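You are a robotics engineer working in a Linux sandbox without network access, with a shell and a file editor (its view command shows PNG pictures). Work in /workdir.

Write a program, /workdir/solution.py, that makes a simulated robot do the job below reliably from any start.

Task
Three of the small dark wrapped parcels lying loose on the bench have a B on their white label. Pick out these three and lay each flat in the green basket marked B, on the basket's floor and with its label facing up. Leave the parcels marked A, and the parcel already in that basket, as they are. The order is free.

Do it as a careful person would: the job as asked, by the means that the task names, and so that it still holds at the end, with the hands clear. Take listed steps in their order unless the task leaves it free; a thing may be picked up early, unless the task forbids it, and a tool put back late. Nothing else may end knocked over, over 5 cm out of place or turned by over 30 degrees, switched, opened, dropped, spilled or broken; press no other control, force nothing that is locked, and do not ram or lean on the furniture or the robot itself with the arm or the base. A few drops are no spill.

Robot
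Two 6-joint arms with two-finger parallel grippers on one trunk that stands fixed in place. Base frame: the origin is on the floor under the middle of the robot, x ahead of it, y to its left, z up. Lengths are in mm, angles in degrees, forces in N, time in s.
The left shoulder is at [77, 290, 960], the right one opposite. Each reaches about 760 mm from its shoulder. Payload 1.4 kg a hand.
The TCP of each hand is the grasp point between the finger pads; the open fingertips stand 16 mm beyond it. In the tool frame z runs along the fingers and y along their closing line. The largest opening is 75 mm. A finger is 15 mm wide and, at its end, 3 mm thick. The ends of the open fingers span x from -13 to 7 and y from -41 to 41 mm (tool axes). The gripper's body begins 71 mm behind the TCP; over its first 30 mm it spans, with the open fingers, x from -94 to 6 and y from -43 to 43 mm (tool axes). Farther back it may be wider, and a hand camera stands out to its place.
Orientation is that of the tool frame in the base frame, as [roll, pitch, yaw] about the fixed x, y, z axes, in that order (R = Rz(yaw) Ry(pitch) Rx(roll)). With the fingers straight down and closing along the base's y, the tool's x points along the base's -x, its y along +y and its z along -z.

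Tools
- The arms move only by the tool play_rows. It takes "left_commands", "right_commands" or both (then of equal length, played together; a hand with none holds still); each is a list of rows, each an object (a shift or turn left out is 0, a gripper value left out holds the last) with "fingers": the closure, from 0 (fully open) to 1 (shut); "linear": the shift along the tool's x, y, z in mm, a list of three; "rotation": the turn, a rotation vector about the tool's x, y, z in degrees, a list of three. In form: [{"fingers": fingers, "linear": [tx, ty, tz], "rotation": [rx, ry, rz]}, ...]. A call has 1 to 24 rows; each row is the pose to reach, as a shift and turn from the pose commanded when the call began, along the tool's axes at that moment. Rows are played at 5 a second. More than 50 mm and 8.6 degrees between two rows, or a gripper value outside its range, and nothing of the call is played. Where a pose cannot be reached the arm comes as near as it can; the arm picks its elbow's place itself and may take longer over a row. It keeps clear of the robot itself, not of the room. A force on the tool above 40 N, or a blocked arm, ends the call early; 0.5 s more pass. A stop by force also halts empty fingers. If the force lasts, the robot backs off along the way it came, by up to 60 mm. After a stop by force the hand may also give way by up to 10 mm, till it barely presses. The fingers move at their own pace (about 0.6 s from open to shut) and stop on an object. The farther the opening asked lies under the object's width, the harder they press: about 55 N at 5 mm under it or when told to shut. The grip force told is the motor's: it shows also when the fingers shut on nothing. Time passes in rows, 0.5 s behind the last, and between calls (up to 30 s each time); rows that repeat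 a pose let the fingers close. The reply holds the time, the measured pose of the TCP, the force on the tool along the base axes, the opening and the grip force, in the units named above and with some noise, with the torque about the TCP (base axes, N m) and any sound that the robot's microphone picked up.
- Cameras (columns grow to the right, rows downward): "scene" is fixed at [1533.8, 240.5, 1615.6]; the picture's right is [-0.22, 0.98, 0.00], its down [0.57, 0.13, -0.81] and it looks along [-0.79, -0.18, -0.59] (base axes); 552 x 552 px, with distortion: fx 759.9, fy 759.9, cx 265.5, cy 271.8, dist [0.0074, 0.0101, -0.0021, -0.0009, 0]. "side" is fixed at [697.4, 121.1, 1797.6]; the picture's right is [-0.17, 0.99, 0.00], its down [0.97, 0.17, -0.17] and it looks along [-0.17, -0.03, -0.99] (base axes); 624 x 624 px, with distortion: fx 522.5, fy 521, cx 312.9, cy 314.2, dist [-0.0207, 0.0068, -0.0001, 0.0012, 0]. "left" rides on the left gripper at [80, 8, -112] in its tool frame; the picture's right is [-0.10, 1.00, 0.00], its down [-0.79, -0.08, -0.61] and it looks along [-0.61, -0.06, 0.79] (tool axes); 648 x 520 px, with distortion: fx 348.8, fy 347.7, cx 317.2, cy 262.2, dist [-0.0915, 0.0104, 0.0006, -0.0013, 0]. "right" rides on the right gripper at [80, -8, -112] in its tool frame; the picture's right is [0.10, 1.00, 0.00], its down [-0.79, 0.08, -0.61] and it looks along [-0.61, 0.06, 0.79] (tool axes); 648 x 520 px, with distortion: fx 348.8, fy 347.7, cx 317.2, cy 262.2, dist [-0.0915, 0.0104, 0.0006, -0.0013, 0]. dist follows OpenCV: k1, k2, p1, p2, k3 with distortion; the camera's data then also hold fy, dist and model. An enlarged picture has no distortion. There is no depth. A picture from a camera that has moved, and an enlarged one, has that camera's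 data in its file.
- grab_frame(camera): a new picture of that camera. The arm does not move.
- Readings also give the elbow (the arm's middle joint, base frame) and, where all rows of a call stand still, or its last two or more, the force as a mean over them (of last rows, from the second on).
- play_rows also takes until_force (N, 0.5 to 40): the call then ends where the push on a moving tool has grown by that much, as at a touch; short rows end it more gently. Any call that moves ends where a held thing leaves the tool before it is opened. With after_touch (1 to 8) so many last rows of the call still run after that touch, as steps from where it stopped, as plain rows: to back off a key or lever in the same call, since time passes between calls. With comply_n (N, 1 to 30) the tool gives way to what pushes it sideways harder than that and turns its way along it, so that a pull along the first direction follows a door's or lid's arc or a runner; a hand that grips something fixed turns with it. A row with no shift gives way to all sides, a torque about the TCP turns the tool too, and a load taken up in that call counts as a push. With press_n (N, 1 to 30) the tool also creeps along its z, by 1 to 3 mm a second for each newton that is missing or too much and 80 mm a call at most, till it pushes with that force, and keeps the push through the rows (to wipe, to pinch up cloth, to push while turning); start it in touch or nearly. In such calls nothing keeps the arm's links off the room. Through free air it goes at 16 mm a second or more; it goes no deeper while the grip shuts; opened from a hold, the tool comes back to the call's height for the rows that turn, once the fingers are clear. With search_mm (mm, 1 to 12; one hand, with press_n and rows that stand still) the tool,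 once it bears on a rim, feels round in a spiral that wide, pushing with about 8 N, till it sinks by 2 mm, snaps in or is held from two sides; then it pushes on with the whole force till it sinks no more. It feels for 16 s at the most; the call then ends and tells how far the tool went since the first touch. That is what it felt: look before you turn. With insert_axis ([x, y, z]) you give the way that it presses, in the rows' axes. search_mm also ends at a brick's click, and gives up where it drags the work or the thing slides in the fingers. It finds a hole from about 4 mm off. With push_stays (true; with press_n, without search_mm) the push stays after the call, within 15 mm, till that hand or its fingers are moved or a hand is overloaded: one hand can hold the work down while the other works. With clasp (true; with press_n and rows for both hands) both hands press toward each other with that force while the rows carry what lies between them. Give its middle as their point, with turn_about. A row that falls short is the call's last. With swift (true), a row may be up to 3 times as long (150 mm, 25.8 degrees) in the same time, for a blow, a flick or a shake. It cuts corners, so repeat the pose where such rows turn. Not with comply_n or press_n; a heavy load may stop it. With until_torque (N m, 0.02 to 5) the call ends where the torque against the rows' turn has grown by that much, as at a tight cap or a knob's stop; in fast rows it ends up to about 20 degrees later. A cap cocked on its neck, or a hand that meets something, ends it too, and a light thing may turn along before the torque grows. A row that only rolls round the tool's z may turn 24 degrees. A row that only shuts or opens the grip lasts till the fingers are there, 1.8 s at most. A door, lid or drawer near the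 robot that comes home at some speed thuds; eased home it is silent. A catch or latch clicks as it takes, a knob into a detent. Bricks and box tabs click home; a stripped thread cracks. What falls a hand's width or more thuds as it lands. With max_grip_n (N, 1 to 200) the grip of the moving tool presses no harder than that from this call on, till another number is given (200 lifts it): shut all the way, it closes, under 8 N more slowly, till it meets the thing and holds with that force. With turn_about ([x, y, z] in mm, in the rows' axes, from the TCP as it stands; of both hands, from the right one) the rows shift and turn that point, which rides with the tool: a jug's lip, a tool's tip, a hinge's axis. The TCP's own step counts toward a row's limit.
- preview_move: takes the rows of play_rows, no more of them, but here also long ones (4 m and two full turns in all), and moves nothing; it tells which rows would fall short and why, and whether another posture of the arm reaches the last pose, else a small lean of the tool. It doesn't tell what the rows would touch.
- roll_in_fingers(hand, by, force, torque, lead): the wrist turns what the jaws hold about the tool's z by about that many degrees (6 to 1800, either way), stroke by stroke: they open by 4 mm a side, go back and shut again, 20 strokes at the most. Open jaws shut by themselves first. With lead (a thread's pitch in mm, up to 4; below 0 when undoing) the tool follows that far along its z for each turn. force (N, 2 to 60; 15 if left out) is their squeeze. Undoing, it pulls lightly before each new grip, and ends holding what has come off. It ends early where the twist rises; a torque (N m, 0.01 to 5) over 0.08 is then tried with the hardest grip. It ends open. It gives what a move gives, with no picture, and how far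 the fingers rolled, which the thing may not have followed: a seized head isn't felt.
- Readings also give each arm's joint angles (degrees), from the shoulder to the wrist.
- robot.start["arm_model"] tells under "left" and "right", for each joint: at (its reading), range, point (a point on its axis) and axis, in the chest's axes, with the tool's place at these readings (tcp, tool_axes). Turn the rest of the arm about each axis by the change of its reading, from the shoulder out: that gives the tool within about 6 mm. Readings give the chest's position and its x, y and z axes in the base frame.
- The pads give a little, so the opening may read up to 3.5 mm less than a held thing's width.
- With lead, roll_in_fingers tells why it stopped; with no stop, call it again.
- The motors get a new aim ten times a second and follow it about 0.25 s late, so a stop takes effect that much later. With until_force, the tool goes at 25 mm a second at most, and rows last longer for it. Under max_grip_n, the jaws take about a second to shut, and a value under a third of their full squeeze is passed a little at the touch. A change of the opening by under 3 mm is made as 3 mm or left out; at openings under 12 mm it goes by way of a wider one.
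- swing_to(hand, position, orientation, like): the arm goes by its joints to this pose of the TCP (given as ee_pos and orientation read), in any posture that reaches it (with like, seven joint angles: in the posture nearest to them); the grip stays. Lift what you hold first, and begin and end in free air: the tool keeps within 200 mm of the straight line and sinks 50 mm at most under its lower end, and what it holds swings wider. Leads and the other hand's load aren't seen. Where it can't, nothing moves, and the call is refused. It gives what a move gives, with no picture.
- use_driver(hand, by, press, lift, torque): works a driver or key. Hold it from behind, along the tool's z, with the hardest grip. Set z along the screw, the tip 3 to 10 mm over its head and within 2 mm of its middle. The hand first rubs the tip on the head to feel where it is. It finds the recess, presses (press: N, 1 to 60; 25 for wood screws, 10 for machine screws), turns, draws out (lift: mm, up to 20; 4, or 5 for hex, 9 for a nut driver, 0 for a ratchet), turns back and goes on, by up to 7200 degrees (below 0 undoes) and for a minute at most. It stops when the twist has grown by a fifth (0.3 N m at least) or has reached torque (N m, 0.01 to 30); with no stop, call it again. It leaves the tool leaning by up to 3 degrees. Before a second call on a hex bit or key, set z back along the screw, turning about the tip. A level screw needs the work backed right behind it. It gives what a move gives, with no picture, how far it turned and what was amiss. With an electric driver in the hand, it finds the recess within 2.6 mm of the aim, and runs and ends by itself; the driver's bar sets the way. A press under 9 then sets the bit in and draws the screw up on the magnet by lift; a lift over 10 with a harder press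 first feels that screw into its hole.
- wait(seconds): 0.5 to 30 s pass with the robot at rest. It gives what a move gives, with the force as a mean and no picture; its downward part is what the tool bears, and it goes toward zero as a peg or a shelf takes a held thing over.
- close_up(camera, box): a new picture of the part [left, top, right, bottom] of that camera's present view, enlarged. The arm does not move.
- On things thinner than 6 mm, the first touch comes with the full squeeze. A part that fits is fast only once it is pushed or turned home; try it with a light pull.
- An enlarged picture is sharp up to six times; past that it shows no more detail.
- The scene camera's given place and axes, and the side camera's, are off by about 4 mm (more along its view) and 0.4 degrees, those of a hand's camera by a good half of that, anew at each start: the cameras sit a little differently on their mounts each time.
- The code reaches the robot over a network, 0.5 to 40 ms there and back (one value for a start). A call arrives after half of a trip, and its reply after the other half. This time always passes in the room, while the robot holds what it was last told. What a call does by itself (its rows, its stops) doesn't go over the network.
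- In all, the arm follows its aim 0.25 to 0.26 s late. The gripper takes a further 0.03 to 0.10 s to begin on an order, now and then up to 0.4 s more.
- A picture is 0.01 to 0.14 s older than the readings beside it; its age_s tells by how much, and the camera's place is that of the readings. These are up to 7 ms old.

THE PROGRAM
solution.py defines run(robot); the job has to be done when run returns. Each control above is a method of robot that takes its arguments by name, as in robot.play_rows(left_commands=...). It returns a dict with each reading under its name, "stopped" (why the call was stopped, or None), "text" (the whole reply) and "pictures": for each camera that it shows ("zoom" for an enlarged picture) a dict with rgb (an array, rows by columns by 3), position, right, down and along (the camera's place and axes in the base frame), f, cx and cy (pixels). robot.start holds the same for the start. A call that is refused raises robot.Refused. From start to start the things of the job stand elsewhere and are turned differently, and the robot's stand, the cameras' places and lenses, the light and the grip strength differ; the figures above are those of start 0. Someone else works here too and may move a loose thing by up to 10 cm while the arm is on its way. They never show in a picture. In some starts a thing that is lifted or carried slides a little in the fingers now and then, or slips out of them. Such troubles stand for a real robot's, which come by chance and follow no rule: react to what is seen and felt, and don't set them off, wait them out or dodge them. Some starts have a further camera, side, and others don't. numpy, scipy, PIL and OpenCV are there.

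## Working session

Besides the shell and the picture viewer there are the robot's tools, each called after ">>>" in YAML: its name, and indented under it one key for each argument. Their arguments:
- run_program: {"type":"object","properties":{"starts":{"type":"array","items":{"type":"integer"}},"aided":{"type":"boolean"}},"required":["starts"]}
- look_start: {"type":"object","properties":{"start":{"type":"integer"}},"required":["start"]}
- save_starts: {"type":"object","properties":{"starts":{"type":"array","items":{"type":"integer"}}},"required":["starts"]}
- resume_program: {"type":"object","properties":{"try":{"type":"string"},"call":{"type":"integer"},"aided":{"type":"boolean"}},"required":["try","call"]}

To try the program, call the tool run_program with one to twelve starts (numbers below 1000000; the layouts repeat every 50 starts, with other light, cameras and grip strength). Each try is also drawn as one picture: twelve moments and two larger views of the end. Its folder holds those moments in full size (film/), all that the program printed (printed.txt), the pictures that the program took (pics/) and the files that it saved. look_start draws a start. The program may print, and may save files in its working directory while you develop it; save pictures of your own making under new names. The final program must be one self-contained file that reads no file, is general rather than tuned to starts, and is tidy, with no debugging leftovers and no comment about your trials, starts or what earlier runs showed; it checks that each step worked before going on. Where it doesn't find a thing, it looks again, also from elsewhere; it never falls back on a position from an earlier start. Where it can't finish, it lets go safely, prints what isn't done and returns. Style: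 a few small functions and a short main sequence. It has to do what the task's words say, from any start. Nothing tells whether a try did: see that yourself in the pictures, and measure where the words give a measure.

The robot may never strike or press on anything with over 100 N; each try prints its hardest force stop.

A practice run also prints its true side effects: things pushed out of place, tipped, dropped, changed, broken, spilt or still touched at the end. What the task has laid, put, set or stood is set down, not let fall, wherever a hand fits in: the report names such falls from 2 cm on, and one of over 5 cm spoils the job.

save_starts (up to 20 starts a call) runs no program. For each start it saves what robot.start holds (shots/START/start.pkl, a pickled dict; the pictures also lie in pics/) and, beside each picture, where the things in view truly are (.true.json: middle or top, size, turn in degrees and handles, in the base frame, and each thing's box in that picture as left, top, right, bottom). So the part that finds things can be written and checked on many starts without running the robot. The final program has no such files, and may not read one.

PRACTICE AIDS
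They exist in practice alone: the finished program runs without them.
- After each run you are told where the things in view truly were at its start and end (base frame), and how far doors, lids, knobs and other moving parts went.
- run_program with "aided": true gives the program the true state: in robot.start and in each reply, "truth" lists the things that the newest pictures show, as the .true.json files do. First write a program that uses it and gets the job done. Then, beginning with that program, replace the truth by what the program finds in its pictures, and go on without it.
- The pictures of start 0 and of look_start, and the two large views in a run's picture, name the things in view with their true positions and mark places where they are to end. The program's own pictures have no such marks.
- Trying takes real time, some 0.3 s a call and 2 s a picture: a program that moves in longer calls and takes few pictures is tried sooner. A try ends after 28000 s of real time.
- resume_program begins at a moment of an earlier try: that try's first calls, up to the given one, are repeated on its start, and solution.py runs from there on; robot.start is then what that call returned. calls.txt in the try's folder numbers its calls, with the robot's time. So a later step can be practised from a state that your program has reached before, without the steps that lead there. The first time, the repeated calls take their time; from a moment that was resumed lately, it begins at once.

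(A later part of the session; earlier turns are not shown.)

```bash
cd /workdir && cat src/d_main.py; cat dev/mk.sh; cat dev/tail.py
```

```text
# ---------------------------------------------------------------- the arms

class Arm:
    """One arm, steered by where its hand truly is.

    The joints read several degrees off. Their errors, and a shift of the whole arm, are estimated
    from the basket's outline in every picture of the hand's camera.
    """
    DOUBT = np.array([1.5, 3, 3, 4, 3, 3, 8, 8, 4])
    DRIFT = np.array([0.3] * 6 + [1.5] * 3)

    def __init__(self, robot, side):
        self.robot, self.side, self.reply = robot, side, robot.start
        self.error, self.cov = np.zeros(9), np.diag(self.DOUBT ** 2)
        self.calibrated, self.aim = False, self.reading()

    def reading(self):
        return (np.array(self.reply[f'{self.side}_ee_pos']),
                Rotation.from_euler('xyz', self.reply[f'{self.side}_orientation'], degrees=True).as_matrix())

    def width(self):
        return self.reply[f'{self.side}_gripper_width']

    def holding(self):
        return self.width() > 15 and self.reply[f'{self.side}_finger_force'] > 4

    def pose(self, error=None):
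        error = self.error if error is None else error
        p, R = pose_of(self.side, joints_of(self.side, *self.reading()) + error[:6])
        return p + error[6:], R

    def joints(self, p, R):
        """What the joints read at a true pose."""
        return joints_of(self.side, p - self.error[6:], R) - self.error[:6]

    def slack(self, p, R):
        """How far the joints, true and read, are from their limits at the poses."""
        read = self.joints(p, R)
        both = np.stack([read, read + self.error[:6]])
        return np.minimum(both - JOINT_RANGE[0], JOINT_RANGE[1] - both).min((0, -1))

    def play(self, rows, **options):
        self.reply = self.robot.play_rows(**{f'{self.side}_commands': rows}, **options)
        if self.reply['stopped']:
            self.aim = self.reading()
            raise Setback(f'the {self.side} hand was stopped')

    def follow(self, way, step):
        """Move along way(0..1), a curve of read poses that starts at the last aim."""
        p, R = way(np.linspace(0, 1, 50))
        turns = np.linalg.norm(turn_vector(R[1:] @ inverse(R[:-1])), axis=1)
        count = int(49 * max(np.linalg.norm(np.diff(p, axis=0), axis=1).max() / step, turns.max() / 7)) + 1
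        p, R = way(np.arange(1, count + 1) / count)
        for first in range(0, count, 24):
            (p0, R0), poses = self.aim, list(zip(p, R))[first:first + 24]
            self.aim = poses[-1]
            self.play([{'linear': ((point - p0) @ R0).tolist(), 'rotation': turn_vector(R0.T @ axes).tolist()}
                       for point, axes in poses])

    def move(self, pose, step=7):
        """Aim straight at a true pose. The joints are soft, so the hand rests on what it meets."""
        start, goal = self.aim, pose_of(self.side, self.joints(*pose))
        self.follow(lambda fraction: between(start, goal, fraction[:, None]), step)

    def settle(self, pose):
        """Move to a pose in free air, and make up for what the joints lag behind."""
        self.move(pose, 15)
        for _ in range(2):
            if 2 < np.linalg.norm(self.reading()[0] - self.aim[0]) < 20:
                self.aim = self.reading()
                self.move(pose)

    def rise(self):
        p, R = self.pose()
        if p[2] < CARRY - 20:
            self.move(over(self, (p, R), 40))
            self.move(above(self, p, R), 20)

    def travel(self, pose):
        """Go to a pose at or above carrying height, turning each joint the short way."""
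        def way(fraction):
            p, R = pose_of(self.side, start + fraction[:, None] * (goal - start))
            return np.c_[p[:, :2], np.maximum(p[:, 2], np.interp(fraction, (0, 1), heights))], R

        self.rise()
        self.aim = self.reading()
        start, goal = joints_of(self.side, *self.aim), self.joints(*pose)
        heights = self.aim[0][2], pose_of(self.side, goal)[0][2]
        self.follow(way, 35)

    def park(self):
        outward = np.sign(SHOULDER[self.side][1])
        pose = SHOULDER[self.side] + (190, 180 * outward, 40), tool(30 * outward, 10)
        if np.linalg.norm(self.pose()[0] - pose[0]) > 50:
            self.travel(pose)

    def fingers(self, opening):
        self.play([{'fingers': 1 - min(opening / OPENING, 1)}] * 3, max_grip_n=GRIP_FORCE)

    def height_over(self, pose):
        return self.pose()[0][2] - pose[0][2]

    def look(self, basket):
        """A picture from the hand, with the arm's errors brought up to date by it."""
        def placed(error):
            p, R = self.pose(error)
            return p + R @ mount, R @ axes, basket

        view = View(self.robot.grab_frame(camera=self.side)['pictures'][self.side])
        p, R = self.reading()
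        mount, axes = (view.p - p) @ R, R.T @ view.R
        view.p, view.R, _ = placed(self.error)
        blobs = [blob for blob in green_blobs(view)
                 if np.mean(basket.holds(view.cast(blob, (RIM - 30) * UP), 90)) > 0.3]
        edge = green_edge(view, blobs) if blobs else ([], [])
        if len(edge[0]) > 40:
            error, cov, agree = fit_outline(view, edge, placed, self.error, self.cov + np.diag(self.DRIFT ** 2))
            if agree > max(35, 0.35 * len(edge[0])):
                self.error, self.cov, self.calibrated = error, cov, True
        view.p, view.R, _ = placed(self.error)
        return view


# ---------------------------------------------------------------- the bench

class Bench:
    """What is known of the basket and the parcels."""

    def __init__(self, robot):
        self.robot = robot
        self.arms = [Arm(robot, side) for side in SHOULDER]
        self.camera_errors = {name: None for name in ('scene', 'side') if name in robot.start['pictures']}
        self.basket, self.parcels, self.untouched = None, [], True

    def of(self, *states):
        return [parcel for parcel in self.parcels if parcel.state in states]

    def near(self, parcel):
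        return [other for other in self.parcels if other is not parcel and np.linalg.norm(other.p - parcel.p) < 300]

    def arm_for(self, point):
        return min(self.arms, key=lambda arm: np.linalg.norm(SHOULDER[arm.side] - (point - self.basket.p * (0, 1, 0))))

    def swap(self, old, *new):
        self.parcels = [other for other in self.parcels if other is not old] + list(new)

    def note(self, view):
        """Enter the parcels of a view; returns those marked B."""
        seen = []
        for quad, corners in labels_on_wrappers(view):
            middle, letter = corners.mean(0), read_letter(view, quad)
            old = min(self.parcels, key=lambda parcel: np.linalg.norm(parcel.p - middle), default=None)
            if old and np.linalg.norm(view.cast(quad, old.p).mean(0) - old.p) > 30:
                old = None
            inside = self.basket.holds(middle)
            if letter != 'B':
                if not inside and (not old or letter == 'A'):
                    R = spin(2, bearing(corners[1] - corners[0]))
                    self.swap(old, Parcel(middle + 12 * UP, R, (100, 70, 47), state='other'))
            elif inside and (old.state == 'resident' if old else self.untouched):
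                if not old:
                    size, label = RESIDENT_FORMAT
                    found = fit_label(view, quad, size, label, (FLOOR + size[2] - 1) * UP, UP, 1, 0.01)[0]
                    self.swap(old, replace(found, state='resident'))
            else:
                laid = old and old.state in ('released', 'settled')
                pixels = cv2.contourArea(np.float32(quad)) * (view.p[2] < 1300)
                sure = laid or (old and old.label and old.pixels >= pixels)
                found = identify(view, quad, [(old.size, old.label)] if sure else LOOSE_FORMATS,
                                 FLOOR if inside else BENCH)
                found.pixels = old.pixels if sure else pixels
                if found.tilt() < 9:
                    found.R = spin(2, bearing(found.R[:, 0]))
                    found.state = 'settled' if laid else 'loose'
                self.swap(old, found)
                seen.append(found)
        return seen

    def watch_basket(self, camera):
        """Find the basket with a fixed camera; returns the view, or None where it is not seen."""
        view = View(self.robot.grab_frame(camera=camera)['pictures'][camera])
        found = find_basket(view, self.basket, self.camera_errors[camera])
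        if not found:
            return None
        old, (basket, self.camera_errors[camera]) = self.basket, found
        if not old or np.linalg.norm(basket.p - old.p) + 2 * np.linalg.norm(turn_vector(basket.R @ old.R.T)) > 7:
            self.basket = basket
            for parcel in self.of('resident', 'released', 'settled'):
                self.swap(parcel, parcel.carried(-old.p @ old.R, old.R.T).carried(basket.p, basket.R))
        return view

    def scan(self, camera):
        """Read the labels in the basket and on either side of it with a fixed camera."""
        view = self.watch_basket(camera)
        for sideways in (0, -300, 300):
            if view and not self.all_seen():
                middle = self.basket.p + (-20, sideways, BENCH + 30)
                half = 215 * view.K[0, 0] / ((middle - view.p) @ view.R[:, 2])
                box = np.clip(view.project(middle) + [[-half], [half]], 0, view.grey.shape[::-1]).ravel()
                if min(box[2:] - box[:2]) > 40:
                    zoom = View(self.robot.close_up(camera=camera, box=[int(edge) for edge in box])['pictures']['zoom'])
                    error = self.camera_errors[camera]
                    zoom.p, zoom.R = zoom.p + error[:3], turn(error[3:]) @ zoom.R
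                    self.note(zoom)

    def peer(self, arm, point, back=90, height=CARRY):
        """Look at a point with a hand's camera; returns the parcels marked B that it shows."""
        for other in self.arms:
            if other is not arm:
                other.park()
        radial = unit((point - SHOULDER[arm.side]) * (1, 1, 0))
        p = (point - back * radial) * (1, 1, 0) + height * UP
        arm.travel(within_reach(arm, p, tool(bearing(radial)), most=52))
        view = arm.look(self.basket)
        return self.note(view) if arm.calibrated else []

    def ready_arm(self, point):
        """The arm that serves a point, with its errors measured."""
        arm = self.arm_for(point)
        for back in (210, 160, 260):
            if not arm.calibrated:
                self.peer(arm, self.basket.p, back, CARRY + 40)
        if not arm.calibrated:
            raise Setback(f'the {arm.side} hand does not see the basket')
        return arm

    def inspect(self, parcel):
        """The parcel as a hand sees it from close by; it is forgotten if it is no longer there."""
        arm = self.ready_arm(parcel.p)
        for back in (90, 140):
            for seen in self.peer(arm, parcel.p, back):
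                if np.linalg.norm(seen.p - parcel.p) < 35:
                    return seen
        self.parcels = [other for other in self.parcels if np.linalg.norm(other.p - parcel.p) > 20]
        raise Setback('a parcel is not where it was')

    def all_seen(self):
        return len(self.of('loose', 'settled')) >= WANTED and self.of('resident') and not self.of('released')

    def survey(self):
        """Look for all parcels marked B: with the fixed cameras, then if need be with the hands."""
        for camera in self.camera_errors:
            if not self.all_seen():
                for arm in self.arms:
                    arm.park()
                self.scan(camera)
        if not self.basket:
            raise Setback('the basket is not to be seen')
        for offset in ((0, 1), (0, -1), (-90, 1), (-90, -1), (-100, 270), (-100, -270), (80, 270), (80, -270)):
            if not self.all_seen():
                point = self.basket.p + (*offset, 0)
                self.peer(self.ready_arm(point), point, back=120, height=CARRY + 40)
        self.parcels = self.of('resident', 'settled', 'loose', 'other')
        for parcel in self.of('loose'):
            if parcel.pixels < CLOSE and parcel in self.parcels:
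                self.inspect(parcel).pixels += CLOSE


# ---------------------------------------------------------------- the job

def job_for(bench, parcel):
    """The arm for a parcel, the parcel, and the grips that are worth trying."""
    arm = bench.arm_for(parcel.p)
    grasps = plan_grasps(arm, parcel, bench.basket, bench.near(parcel))
    least = min(grasp.cost for grasp in grasps)
    return arm, parcel, [grasp for grasp in grasps if grasp.cost < least + 3 and least < TIGHT]


def slide(bench, arm, parcel):
    """Draw a parcel that cannot be gripped where it lies to a better place."""
    start, end = plan_slide(arm, parcel, bench.basket, bench.near(parcel))
    arm.fingers(0)
    arm.travel(above(arm, *start))
    arm.settle(over(arm, start, 25))
    press = SLIDE_PRESS * np.sum((start[0] - SHOULDER[arm.side])[:2] ** 2) / 600 ** 2 * UP
    arm.move((start[0] - press, start[1]))
    if abs(arm.height_over(start)) > 10:
        raise Setback('the fingers did not come to rest on the parcel')
    arm.move((end[0] - press, end[1]))
    arm.move((end[0] + 25 * UP, end[1]))
    bench.swap(parcel, replace(parcel, p=parcel.p + end[0] - start[0]))


def pick(bench, arm, parcel, grasp):
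    """Grip the parcel; returns it as it lies in the hand."""
    arm.fingers(grasp.opening)
    arm.travel(above(arm, *grasp.pose))
    arm.settle(over(arm, grasp.pose, 0.7 * parcel.size[2] + 28))
    seen = locate(arm.look(bench.basket), parcel, (16, 16, 8, 3, 3, 10))
    if not seen:
        raise Setback('the parcel is not under the hand')
    twist = spin(2, (bearing(seen.R[:, 0]) - bearing(parcel.R[:, 0]) + 90) % 180 - 90)
    pose = seen.p + twist @ (grasp.pose[0] - parcel.p), twist @ grasp.pose[1]
    arm.settle(over(arm, pose, 0.7 * parcel.size[2] + 15))
    arm.move(over(arm, pose, -2))
    if arm.height_over(pose) > 8:
        raise Setback('the fingers did not get down beside the parcel')
    arm.fingers(0)
    if abs(arm.width() - parcel.size[1]) > 8:
        arm.fingers(grasp.opening)
        raise Setback('the fingers did not shut on the parcel')
    bench.swap(parcel)
    bench.untouched = False
    return between_pads(seen, *arm.pose())


def between_pads(parcel, p, R):
    """The parcel in the tool frame, as the shut fingers of a hand at that pose centre and align it."""
    return replace(parcel, p=(parcel.p - p) @ R * (1, 0, 1), R=spin(1, bearing((parcel.R[:, 2] @ R)[[2, 0]])))


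def check_hold(bench, arm, held):
    """The held parcel as the hand's camera shows it now; it may have slid between the fingers."""
    view = arm.look(bench.basket)
    p, R = arm.pose()
    found = locate(view, held.carried(p, R), (20, 6, 15, 8, 20, 6))
    return between_pads(found, p, R) if found else held


def place(bench, arm, held, slot):
    """Lower the held parcel till it touches the basket's floor, and let go."""
    def still_held():
        if not arm.holding():
            raise Setback('the parcel slipped out of the fingers')

    for _ in range(3):
        arm.travel(above(arm, *set_down(held, bench.basket, slot)[0]))
        still_held()
        held = check_hold(bench, arm, held)
        pose, flat, _ = set_down(held, bench.basket, slot)
        for height in (110, 55):
            arm.settle(over(arm, pose, height))
        arm.move(over(arm, pose, -10))
        still_held()
        if arm.height_over(pose) < 10:
            arm.fingers(held.size[1] + RELEASE)
            return bench.swap(None, flat)
    raise Setback('the parcel does not get down to the floor of the basket')


def put_back(arm, grasp):
    """Set down what the hand still holds where it was taken from, and open the fingers."""
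    if arm.holding():
        arm.travel(above(arm, *grasp.pose))
        arm.move(over(arm, grasp.pose, -10))
    arm.fingers(grasp.opening)


def handle_next(bench):
    """Take one loose parcel a step on: into the basket or, first, to where it can be gripped."""
    jobs = sorted((job_for(bench, parcel) for parcel in bench.of('loose')), key=lambda job: (not job[2], job[1].size))
    arm, parcel, grasps = job_for(bench, bench.inspect(jobs[0][1]))
    if not grasps:
        return slide(bench, arm, parcel)
    later = [(a, p, g or [Grasp(0, None, OPENING, 20, (13 - 0.7 * p.size[2]) * UP)]) for a, p, g in jobs[1:]]
    grasp, slot, _ = plan_layout([(arm, parcel, grasps), *later], bench.basket, bench.of('resident', 'settled'))
    held = pick(bench, arm, parcel, grasp)
    try:
        place(bench, arm, held, slot)
    except Setback:
        put_back(arm, grasp)
        raise


def run(robot):
    bench = Bench(robot)
    for _ in range(ROUNDS):
        try:
            bench.survey()
            if not bench.of('loose'):
                break
            handle_next(bench)
        except Setback as setback:
            print(f'Trying again: {setback}.')
    for arm in bench.arms:
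        arm.park()
    done = len(bench.of('settled'))
    print('All parcels lie in the basket.' if done >= WANTED else f'Not done: {WANTED - done} parcels are not seen to lie flat in the basket.')
#!/bin/bash
# mk.sh [debug [noside]] ; also writes dev/sol.py (clean copy for offline tests)
cd /workdir; cat src/a_geometry.py src/b_vision.py src/c_plan.py src/d_main.py > solution.py; cp solution.py dev/sol.py
if [ "$1" = debug ]; then echo "NOSIDE = $([ "$2" = noside ] && echo True || echo False)" >> solution.py; cat dev/tail.py >> solution.py; fi
python -c "import solution" && wc -l dev/sol.py


# ================= debug
import pickle, time, traceback
np.set_printoptions(suppress=True, precision=1, linewidth=220)
_LOG, _TXT, _S = [], [], {}
def _say(*a): _TXT.append('%4d %5.0f ' % (len(_LOG), _S.get('time', 0)) + ' '.join(str(x) for x in a))
def _ang(R):
    y=R[:,1]; roll=np.degrees(np.arcsin(y[2])); yaw=bearing(y)-90; M=spin(0,-roll)@spin(2,-yaw)@R
    return np.array([(yaw+180)%360-180,np.degrees(np.arctan2(M[0,2],-M[2,2])),roll])
def _pp(p): return f'<{p.state} {p.size[0]} {p.p} y{bearing(p.R[:,0]):.0f} t{p.tilt():.0f}>'
def _truth():
    return ' '.join(f"{t['name'][:2]}{t['centre']}y{t['yaw']:.0f}t{t['tilt']}" for t in _S.get('truth', []) if t['name'][:4] in ('8 by', '9 by', '11 b', 'bask'))
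class _Rec:
    def __init__(s, r):
        s._r = r; s.start = r.start; s.Refused = r.Refused
        if NOSIDE: s.start = dict(r.start, pictures={k: v for k, v in r.start['pictures'].items() if k != 'side'})
    def __getattr__(s, n):
        def f(**k):
            r = getattr(s._r, n)(**k); _LOG.append((n, k, r))
            if 'time' in r: _S['time'] = r['time']
            if 'truth' in r: _S['truth'] = r['truth']
            if n == 'play_rows':
                h = 'left' if 'left_commands' in k else 'right'; rows = k[h + '_commands']
                _say('     .', h[0], len(rows), np.round(rows[-1].get('linear', rows[-1].get('fingers')), 1), k.get('until_force', ''), r[h + '_ee_pos'], 'F', r[h + '_ft_force'], 'w', r[h + '_gripper_width'], r[h + '_finger_force'], (r['stopped'] or '')[:110], [l for l in r['text'].split('\n') if 'sound' in l.lower() or 'short' in l] or '')
            return r
        return f
def _wrap(owner, name, show):
    g = globals(); f = getattr(owner, name) if owner else g[name]
    def w(*a, **k):
        pre = a[0].pose()[0] if name == 'look' else None
        t = time.time()
        try: r = f(*a, **k)
        except Setback as e: _say('!!', name, e, _truth()); raise
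        _say(name, show(a, r) if pre is None else f'{a[0].side} d{a[0].pose()[0]-pre} err{a[0].error} agree {_S.pop("agree", None)}', f'[{time.time()-t:.0f}s]' if time.time() - t > 3 else '')
        return r
    setattr(owner, name, w) if owner else g.__setitem__(name, w)
_fo = fit_outline
def fit_outline(*a):
    r = _fo(*a); _S['agree'] = (int(r[2]), len(a[1][0])); return r
_wrap(Arm, 'look', None)
_wrap(Bench, 'survey', lambda a, r: f'B{a[0].basket.p[:2]} ' + ' '.join(_pp(p) for p in a[0].parcels if p.state != 'other') + f' others {[tuple(p.p[:2].round().astype(int).tolist()) for p in a[0].of("other")]} | ' + _truth())
_wrap(Bench, 'note', lambda a, r: ' '.join(map(_pp, r)))
_wrap(None, 'plan_layout', lambda a, r: f'cost {r[2]:.1f} grasp {r[0].cost:.1f} {r[0].pose[0]} {_ang(r[0].pose[1])} open {r[0].opening} slot {r[1]}')
_wrap(None, 'plan_slide', lambda a, r: f'{r[0][0]} -> {r[1][0]} {_ang(r[0][1])}')
_wrap(None, 'check_hold', lambda a, r: f'was {a[2].p} {bearing(a[2].R[[2,0],2]):.0f} now {r.p} {bearing(r.R[[2,0],2]):.0f}' + (' UNSEEN' if r is a[2] else ''))
_wrap(None, 'pick', lambda a, r: _truth())
_wrap(None, 'slide', lambda a, r: _truth())
_wrap(None, 'place', lambda a, r: f'{a[1].pose()[0]} {_pp(a[0].parcels[-1])} ' + _truth())
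_wrap(None, 'locate', lambda a, r: _pp(r) if r else 'NONE')
_wrap(None, 'handle_next', lambda a, r: '')
_run = run
def run(robot):
    rec = _Rec(robot)
    try: _run(rec)
    except Exception: _say(traceback.format_exc()); print(traceback.format_exc()[-600:])
    pickle.dump((rec.start, _LOG), open('log.pkl', 'wb')); open('log.txt', 'w').write('\n'.join(_TXT) + '\n')
```

```bash
cd /workdir && ls; ls tries 2>/dev/null | tail -15; cat dev/lg.sh; cat dev/pv.py; cat dev/t_look.py
```

```text
dev
pics
runs
shots
solution.py
src
src_v1
start0
view
#!/bin/bash
# lg.sh run-dir [width]: log without the move lines
grep -v '      \. ' $1/log.txt | sed -E 's/ +/ /g; s/ ba\[[^]]*\]y-?[0-9]+t[0-9]+//; s/\.0([],])/\1/g' | cut -c1-${2:-200}
# pv.py out cols run:call ... : montage of logged pictures with the labels found
import sys,pickle; sys.path.insert(0,'/workdir')
import numpy as np,cv2,sol as S
cache={}
def pic(run,call):
    if run not in cache: cache[run]=pickle.load(open(f'/workdir/runs/{run}/log.pkl','rb'))[1]
    r=cache[run][call-1][2]; return list(r['pictures'].values())[0]
if __name__=='__main__':
    cols=int(sys.argv[1]); crop=sys.argv[2]=='crop'; ims=[]
    for a in sys.argv[3:]:
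        run,c=a.split(':'); p=pic(run,int(c)); v=S.View(p)
        im=p['rgb'] if 'dist' not in p else cv2.undistort(p['rgb'],v.K,np.array(p['dist'],float))
        im=(255*(im/255.)**0.7).astype(np.uint8).copy()
        for q in S.find_labels(v): cv2.polylines(im,[np.int32(q*8)],True,(255,0,0),1,cv2.LINE_AA,3)
        if crop: im=im[0:330,150:470].copy()
        else: im=cv2.resize(im,(520,int(520*im.shape[0]/im.shape[1])),interpolation=cv2.INTER_AREA)
        cv2.putText(im,a,(4,14),0,.45,(255,255,0),1); ims.append(im)
    H=max(i.shape[0] for i in ims); ims=[np.pad(i,((0,H-i.shape[0]),(0,0),(0,0))) for i in ims]
    while len(ims)%cols: ims.append(0*ims[0])
    cv2.imwrite('/workdir/dev/v1.png',np.vstack([np.hstack(ims[i:i+cols]) for i in range(0,len(ims),cols)])[...,::-1])
# overlay of edge pixels for looks: t_look.py rej|run:call ... 
import sys,re,pickle,glob; sys.path.insert(0,'/workdir/dev')
import numpy as np,cv2,sol as S
from pv import pic,cache
np.set_printoptions(suppress=True,precision=1,linewidth=200)
num=lambda s:np.array([float(x) for x in re.findall(r'-?\d+\.?\d*',s)])
def looks(run):
    prev={h:np.zeros(9) for h in('left','right')}; T=open(f'/workdir/runs/{run}/log.txt').read().split('\n')
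    B=num([l for l in T if ' survey B' in l][0].split('B[')[1].split(']')[0])
    for l in T:
        if ' look ' in l and 'agree' in l:
            side=l.split()[3]; err=num(l.split('err')[1].split('agree')[0]); a=num(l.split('agree')[1].split(')')[0]) if 'None' not in l else []
            yield int(l.split()[0]),side,prev[side],err,a,B; prev[side]=err
if __name__=='__main__':
  ims=[]
  for run in sorted(p.split('/')[-1] for p in glob.glob('/workdir/runs/'+sys.argv[1])):
    for c,side,prev,err,a,B in looks(run):
        if len(a)>1 and a[0]<=max(35,.35*a[1]) and len(ims)<9:
            p=pic(run,c)
            class R:
                start=[r for n,k,r in cache[run][:c-1] if n=='play_rows'][-1]
                def grab_frame(camera): return {'pictures':{camera:p}}
            arm=S.Arm(R,side); arm.error=err; arm.cov=np.eye(9)*.5; st={}
            fo=S.fit_outline
            def f(view,edge,*k): st['e']=edge; r=fo(view,edge,*k); st['r']=r; return r
            S.fit_outline=f; bas=S.Basket(np.r_[B,0],np.eye(3)); v=arm.look(bas); S.fit_outline=fo
            im=(255*(cv2.undistort(p['rgb'],v.K,np.array(p['dist'],float))/255.)**.7).astype(np.uint8)[...,::-1].copy()
            for u in st['e'][0]:
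                pts=v.cast(np.tile(u,(len(S.SECTIONS),1)),S.SECTIONS[:,:1]*S.UP); g=S.rounded_gap(pts-bas.p,*S.SECTIONS[:,1:].T).min()
                cv2.circle(im,np.int32(u),2,(255,0,0) if abs(g)<8 else (0,0,255),-1)
            im=cv2.resize(im,(432,347),interpolation=cv2.INTER_AREA); cv2.putText(im,f'{run}:{c} {a}',(2,12),0,.4,(0,255,255)); ims.append(im)
  while len(ims)%3: ims.append(0*ims[0])
  cv2.imwrite('/workdir/dev/v1.png',np.vstack([np.hstack(ims[i:i+3]) for i in range(0,len(ims),3)]))
```

```bash
cd /workdir && ls runs | tail -30; dev/lg.sh runs/009_start5 230 | tail -50; cat dev/slips.py; python dev/slips.py runs/00[789]*
```

```text
003_start0
004_start1
004_start2
004_start28
004_start5
005_start2
006_start1
007_start1
008_start0
008_start2
008_start7
009_start0
009_start10
009_start11
009_start12
009_start3
009_start4
009_start5
009_start6
009_start8
009_start9
 103 146 handle_next [52s]
 108 154 note <settled 78 [445. -35.6 776.5] y81 t0> 
 108 154 survey B[535.1 -74.5] <resident 131 [614.5 -44.5 799.5] y90 t0> <loose 109 [ 485.5 -368. 789.3] y46 t0> <loose 86 [637.1 173.2 786. ] y-15 t0> <settled 78 [445. -35.6 776.5] y81 t0> others [(910, -355), (737, -366), (778,
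 110 158 look left d[-0.5 -1.5 0.3] err[ 0.5 -0.8 1.1 -3.3 -0.7 -2.3 -17.9 -5.3 -1. ] agree (93, 148) 
 110 158 note <loose 86 [642.5 171.5 784.2] y-14 t0> 
 110 158 plan_layout cost 2.9 grasp 1.5 [625.3 175.9 775.4] [-14.5 30. 0. ] open 75.0 slot [-79.1 -52.6 -3.1 27.4 -3.9] 
 115 166 look left d[-0.3 0.6 -2. ] err[ 0.5 -0.6 1.2 -3.2 -0.7 -2.3 -17.5 -5.1 -1.2] agree (49, 83) 
 115 166 locate <loose 86 [640.5 172.5 782. ] y-13 t1> 
 119 172 pick 8 [452, -35, 765]y82t0 9 [652, 170, 767]y-13t0 11[490, -362, 771]y45t0 [16s]
 123 179 look left d[2.4 3. 0.1] err[ 0.6 -0.9 1.5 -3.1 -1.1 -1.8 -15.4 -5. -1.2] agree (78, 136) 
 123 179 locate NONE 
 123 179 check_hold was [-23.4 0. -3.7] -150 now [-23.4 0. -3.7] -150 UNSEEN 
 133 191 look left d[-0.5 -2.5 -0.4] err[ 0.4 -0.8 1.4 -3.3 -1.2 -1.7 -15.4 -5.8 -1.7] agree (85, 122) 
 133 191 locate NONE 
 133 191 check_hold was [-23.4 0. -3.7] -150 now [-23.4 0. -3.7] -150 UNSEEN 
 140 200 place [ 447.2 -131.6 775.9] <released 86 [ 456.5 -127.7 787. ] y-3 t0> 8 [452, -35, 765]y82t0 9 [475, -131, 770]y-3t0 11[490, -362, 771]y45t0 8 [792, -284, 761]y-56t0 11[688, -425, 779]y-143t18 11[732, -464, 763]y-133t0 [
 140 200 handle_next [82s]
 146 211 note <settled 86 [ 470.2 -134.6 785.8] y175 t0> <settled 78 [444.9 -35.6 776.4] y81 t0> 
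 146 211 survey B[535.1 -74.5] <resident 131 [614.5 -44.5 799.5] y90 t0> <loose 109 [ 485.5 -368. 789.3] y46 t0> <settled 86 [ 470.2 -134.6 785.8] y175 t0> <settled 78 [444.9 -35.6 776.4] y81 t0> others [(910, -355), (737, -366), 
 148 213 look right d[ 0.2 -0.9 -0.1] err[-0.3 -1.5 0.8 0.6 -0.2 3.1 -2.7 -5.4 -0.5] agree (75, 169) 
 148 213 note <loose 109 [ 486.8 -368.5 791.9] y46 t0> <settled 86 [ 467.8 -137.8 789.7] y176 t0> 
 148 213 plan_layout cost 0.7 grasp 0.4 [ 481.6 -373.8 778.2] [45.5 20. 0. ] open 75.0 slot [-9. 25.5 73.2 20.5 -6.7] 
 153 221 look right d[-1. -3.6 -7. ] err[-0.6 -0.5 0.5 0.6 -1.2 2.8 -3. -8.9 -1.7] agree (102, 163) 
 153 221 locate <loose 109 [ 487.3 -369.5 786.8] y46 t2> 
 156 227 pick 8 [452, -34, 765]y82t0 9 [474, -130, 770]y-5t0 11[492, -364, 771]y46t0 11[688, -425, 779]y-143t18 11[732, -464, 763]y-133t0 8 [792, -284, 761]y-56t0 8 [933, -342, 763]y-145t0 [16s]
 158 232 !! place the right hand was stopped 8 [452, -34, 765]y82t0 9 [474, -130, 770]y-5t0 11[427, -369, 771]y50t171 11[688, -425, 779]y-143t18 11[732, -464, 763]y-133t0 8 [792, -284, 761]y-56t0
 159 233 !! handle_next the right hand was stopped 8 [452, -34, 765]y82t0 9 [474, -130, 770]y-5t0 11[427, -370, 770]y50t169 11[688, -425, 779]y-143t18 11[732, -464, 763]y-133t0 8 [792, -284, 761]y-56t0
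 162 236 note <settled 86 [ 470.3 -134.6 785.9] y175 t0> <settled 78 [444.9 -35.6 776.4] y81 t0> 
 163 236 note 
 164 236 note 
 166 236 note <settled 86 [ 469.8 -134.5 786.3] y176 t0> <settled 78 [444.8 -35.5 776.5] y81 t0> 
 167 236 note <settled 86 [ 469.9 -134.4 786.4] y176 t0> 
 168 236 note 
 170 242 look left d[-1.5 -3.3 2. ] err[ 0.3 -0.8 1.2 -3.2 -1.5 -1.8 -17.3 -8.2 -1. ] agree (162, 219) 
 170 242 note <settled 86 [ 468.7 -133. 790.1] y-5 t0> 
 173 251 look right d[-2.9 1.8 0.7] err[ -0.1 -0.6 0.3 0.5 -1.1 3.1 -5.4 -10.9 -3. ] agree (167, 216) 
 173 251 note <settled 86 [ 468.6 -134.5 785.9] y176 t0> <settled 78 [443.1 -36.1 779.6] y81 t0> 
 176 259 look left d[-0.3 -0.9 0.6] err[ 0.3 -0.6 1. -3.1 -1.8 -2. -18.6 -9.7 0. ] agree (173, 198) 
 176 259 note <settled 78 [443.1 -36.1 778.6] y81 t0> <settled 86 [ 466.7 -132.7 791.1] y-4 t0> 
 179 267 look right d[0.4 0.1 2.2] err[ -0.1 -0.6 -0.1 0.6 -0.8 3.1 -6.1 -11.2 -2.2] agree (179, 199) 
 179 267 note <settled 78 [442.6 -36.2 779.7] y81 t0> <settled 86 [ 468.5 -134.7 786.6] y176 t0> 
 182 273 look left d[1.3 1. 3.4] err[ 0.5 -0.4 0.5 -3.2 -1.5 -2.1 -20. -8.5 1.8] agree (96, 151) 
 182 273 note 
 185 277 look right d[-0.1 1.5 0.2] err[ -0. -0.7 0.1 0.7 -0.9 3. -5.4 -10.2 -2.2] agree (92, 141) 
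 185 277 note <settled 86 [ 466.1 -136.7 788.7] y176 t0> <settled 78 [440.7 -39.3 781.4] y84 t0> 
 188 282 look left d[-0.4 -0.4 0.4] err[ 0.5 -0.5 0.5 -3.2 -1.4 -2.1 -20.1 -8.4 1.7] agree (79, 120) 
 188 282 note 
 191 288 look right d[-0.5 0.3 -0.6] err[ -0. -0.7 0.1 0.7 -1. 3.1 -5.4 -10.3 -2. ] agree (89, 141) 
 191 288 note 
 191 288 survey B[535.1 -74.5] <resident 131 [614.5 -44.5 799.5] y90 t0> <settled 86 [ 466.1 -136.7 788.7] y176 t0> <settled 78 [440.7 -39.3 781.4] y84 t0> others [(910, -355), (450, 489), (738, -365), (726, -435), (688, -436), (7
import sys,pickle,glob,numpy as np
np.set_printoptions(suppress=True,precision=0,linewidth=200)
def tr(r): return {t['name'][:2]:t for t in r.get('truth',[])[::-1] if t['name'] in('8 by 4 by 2 cm boxed parcel','9 by 6 by 3 cm bundled parcel','11 by 5 by 4 cm bundled parcel') and (t['centre'][0]<780)}
for run in sys.argv[1:]:
    S,L=pickle.load(open(run+'/log.pkl','rb')); shut=None; prevw=None
    for i,(n,k,r) in enumerate(L):
        if n!='play_rows': continue
        h='left' if 'left_commands' in k else 'right'; rows=k[h+'_commands']
        if rows[0].get('fingers')==1: shut=(r['time'],np.array(r[h+'_ee_pos']),r[h+'_gripper_width'],r[h+'_finger_force'])
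        if r['stopped']:
            w=shut[2]; key='8 ' if w<47 else '11' if w<53 else '9 '
            t=tr(L[min(i+1,len(L)-1)][2]).get(key) or tr(r).get(key) or {}
            print(run[5:],i+1,h[0],key,'w',w,'F',shut[3],'dt %.1f'%(r['time']-shut[0]),'from',shut[1],'d',np.array(r[h+'_ee_pos'])-shut[1],r['stopped'][11:50],'->',t.get('centre'),t.get('yaw'),t.get('tilt'),[l for l in r['text'].split('\n') if 'sound' in l or 'thud' in l])
008_start2 54 l 9  w 56.5 F 18.1 dt 3.9 from [498. 337. 771.] d [ -2.  -0. 134.] row 6 (left hand): the held thing left  -> [461.0, 355.0, 767.0] 131.0 0 []
009_start11 86 r 11 w 50.0 F 21.8 dt 3.9 from [ 524. -306.  777.] d [ -0.  -1. 112.] row 5 (right hand): the held thing left -> [557.0, -321.0, 771.0] 62.0 0 []
009_start11 108 r 11 w 50.0 F 22.1 dt 2.5 from [ 558. -332.  779.] d [ 0. -1. 35.] row 1 (right hand): the held thing left -> [558.0, -327.0, 771.0] 63.0 0 []
009_start11 129 r 11 w 50.0 F 19.0 dt 4.4 from [ 558. -338.  776.] d [ -4.  -0. 104.] row 5 (right hand): the held thing left -> [565.0, -329.0, 771.0] 43.0 0 []
009_start11 151 r 11 w 50.0 F 21.0 dt 2.4 from [ 559. -340.  783.] d [-5.  1. 28.] row 7 (right hand): the held thing left -> [557.0, -329.0, 771.0] 44.0 0 []
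009_start4 61 l 9  w 56.3 F 21.1 dt 2.7 from [588. 258. 770.] d [-3.  0. 29.] row 1 (left hand): the held thing left  -> [579.0, 257.0, 767.0] -165.0 0 []
009_start5 48 l 8  w 42.2 F 17.6 dt 3.5 from [442. 214. 771.] d [-0.  1. 39.] row 1 (left hand): the held thing left  -> [438.0, 205.0, 762.0] 113.0 0 []
009_start5 74 l 8  w 42.6 F 18.0 dt 3.1 from [429. 218. 765.] d [-4.  0. 38.] row 1 (left hand): the held thing left  -> [423.0, 205.0, 762.0] 120.0 0 []
009_start5 158 r 11 w 50.2 F 18.3 dt 5.0 from [ 491. -367.  770.] d [ -2.   0. 138.] row 6 (right hand): the held thing left -> [427.0, -370.0, 770.0] 50.0 169 []
```

```bash
cd /workdir && ls runs/009_start5 runs/009_start5/film; cat runs/009_start5/printed.txt | tail -20; sed -n 140,175p runs/009_start5/calls.txt | cut -c1-150
```

```text
runs/009_start5:
calls.txt
film
film.png
log.pkl
log.txt
pics
printed.txt
solution.py

runs/009_start5/film:
00_0s.png
01_12s.png
02_36s.png
03_59s.png
04_80s.png
05_98s.png
06_121s.png
07_148s.png
08_184s.png
09_211s.png
10_251s.png
11_291s.png
Trying again: the parcel is not under the hand.
Trying again: a parcel is not where it was.
Trying again: the left hand was stopped.
Trying again: the left hand was stopped.
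Trying again: the right hand was stopped.
Not done: 1 parcels are not seen to lie flat in the basket.
140 200.4 s play_rows
141 202.5 s play_rows
142 204.2 s play_rows
143 209.6 s play_rows
144 210.7 s play_rows
145 210.7 s grab_frame
146 210.7 s close_up
147 213.2 s play_rows
148 213.2 s grab_frame
149 216.1 s play_rows
150 218.4 s play_rows
151 220.1 s play_rows
152 221.0 s play_rows
153 221.0 s grab_frame
154 222.1 s play_rows
155 224.0 s play_rows
156 226.9 s play_rows
157 229.5 s play_rows
158 231.9 s play_rows
159 233.4 s play_rows
160 236.3 s play_rows
161 236.3 s grab_frame
162 236.4 s close_up
163 236.7 s close_up
164 236.8 s close_up
165 236.9 s grab_frame
166 236.9 s close_up
167 237.2 s close_up
168 237.6 s close_up
169 242.2 s play_rows
170 242.2 s grab_frame
171 247.1 s play_rows
172 250.6 s play_rows
173 250.6 s grab_frame
174 254.9 s play_rows
175 259.0 s play_rows
```

```bash
cd /workdir && python dev/pv.py 3 full 009_start5:161 009_start5:164 009_start5:168 009_start5:185 009_start5:191 009_start5:173
```

```text
(no output)
```

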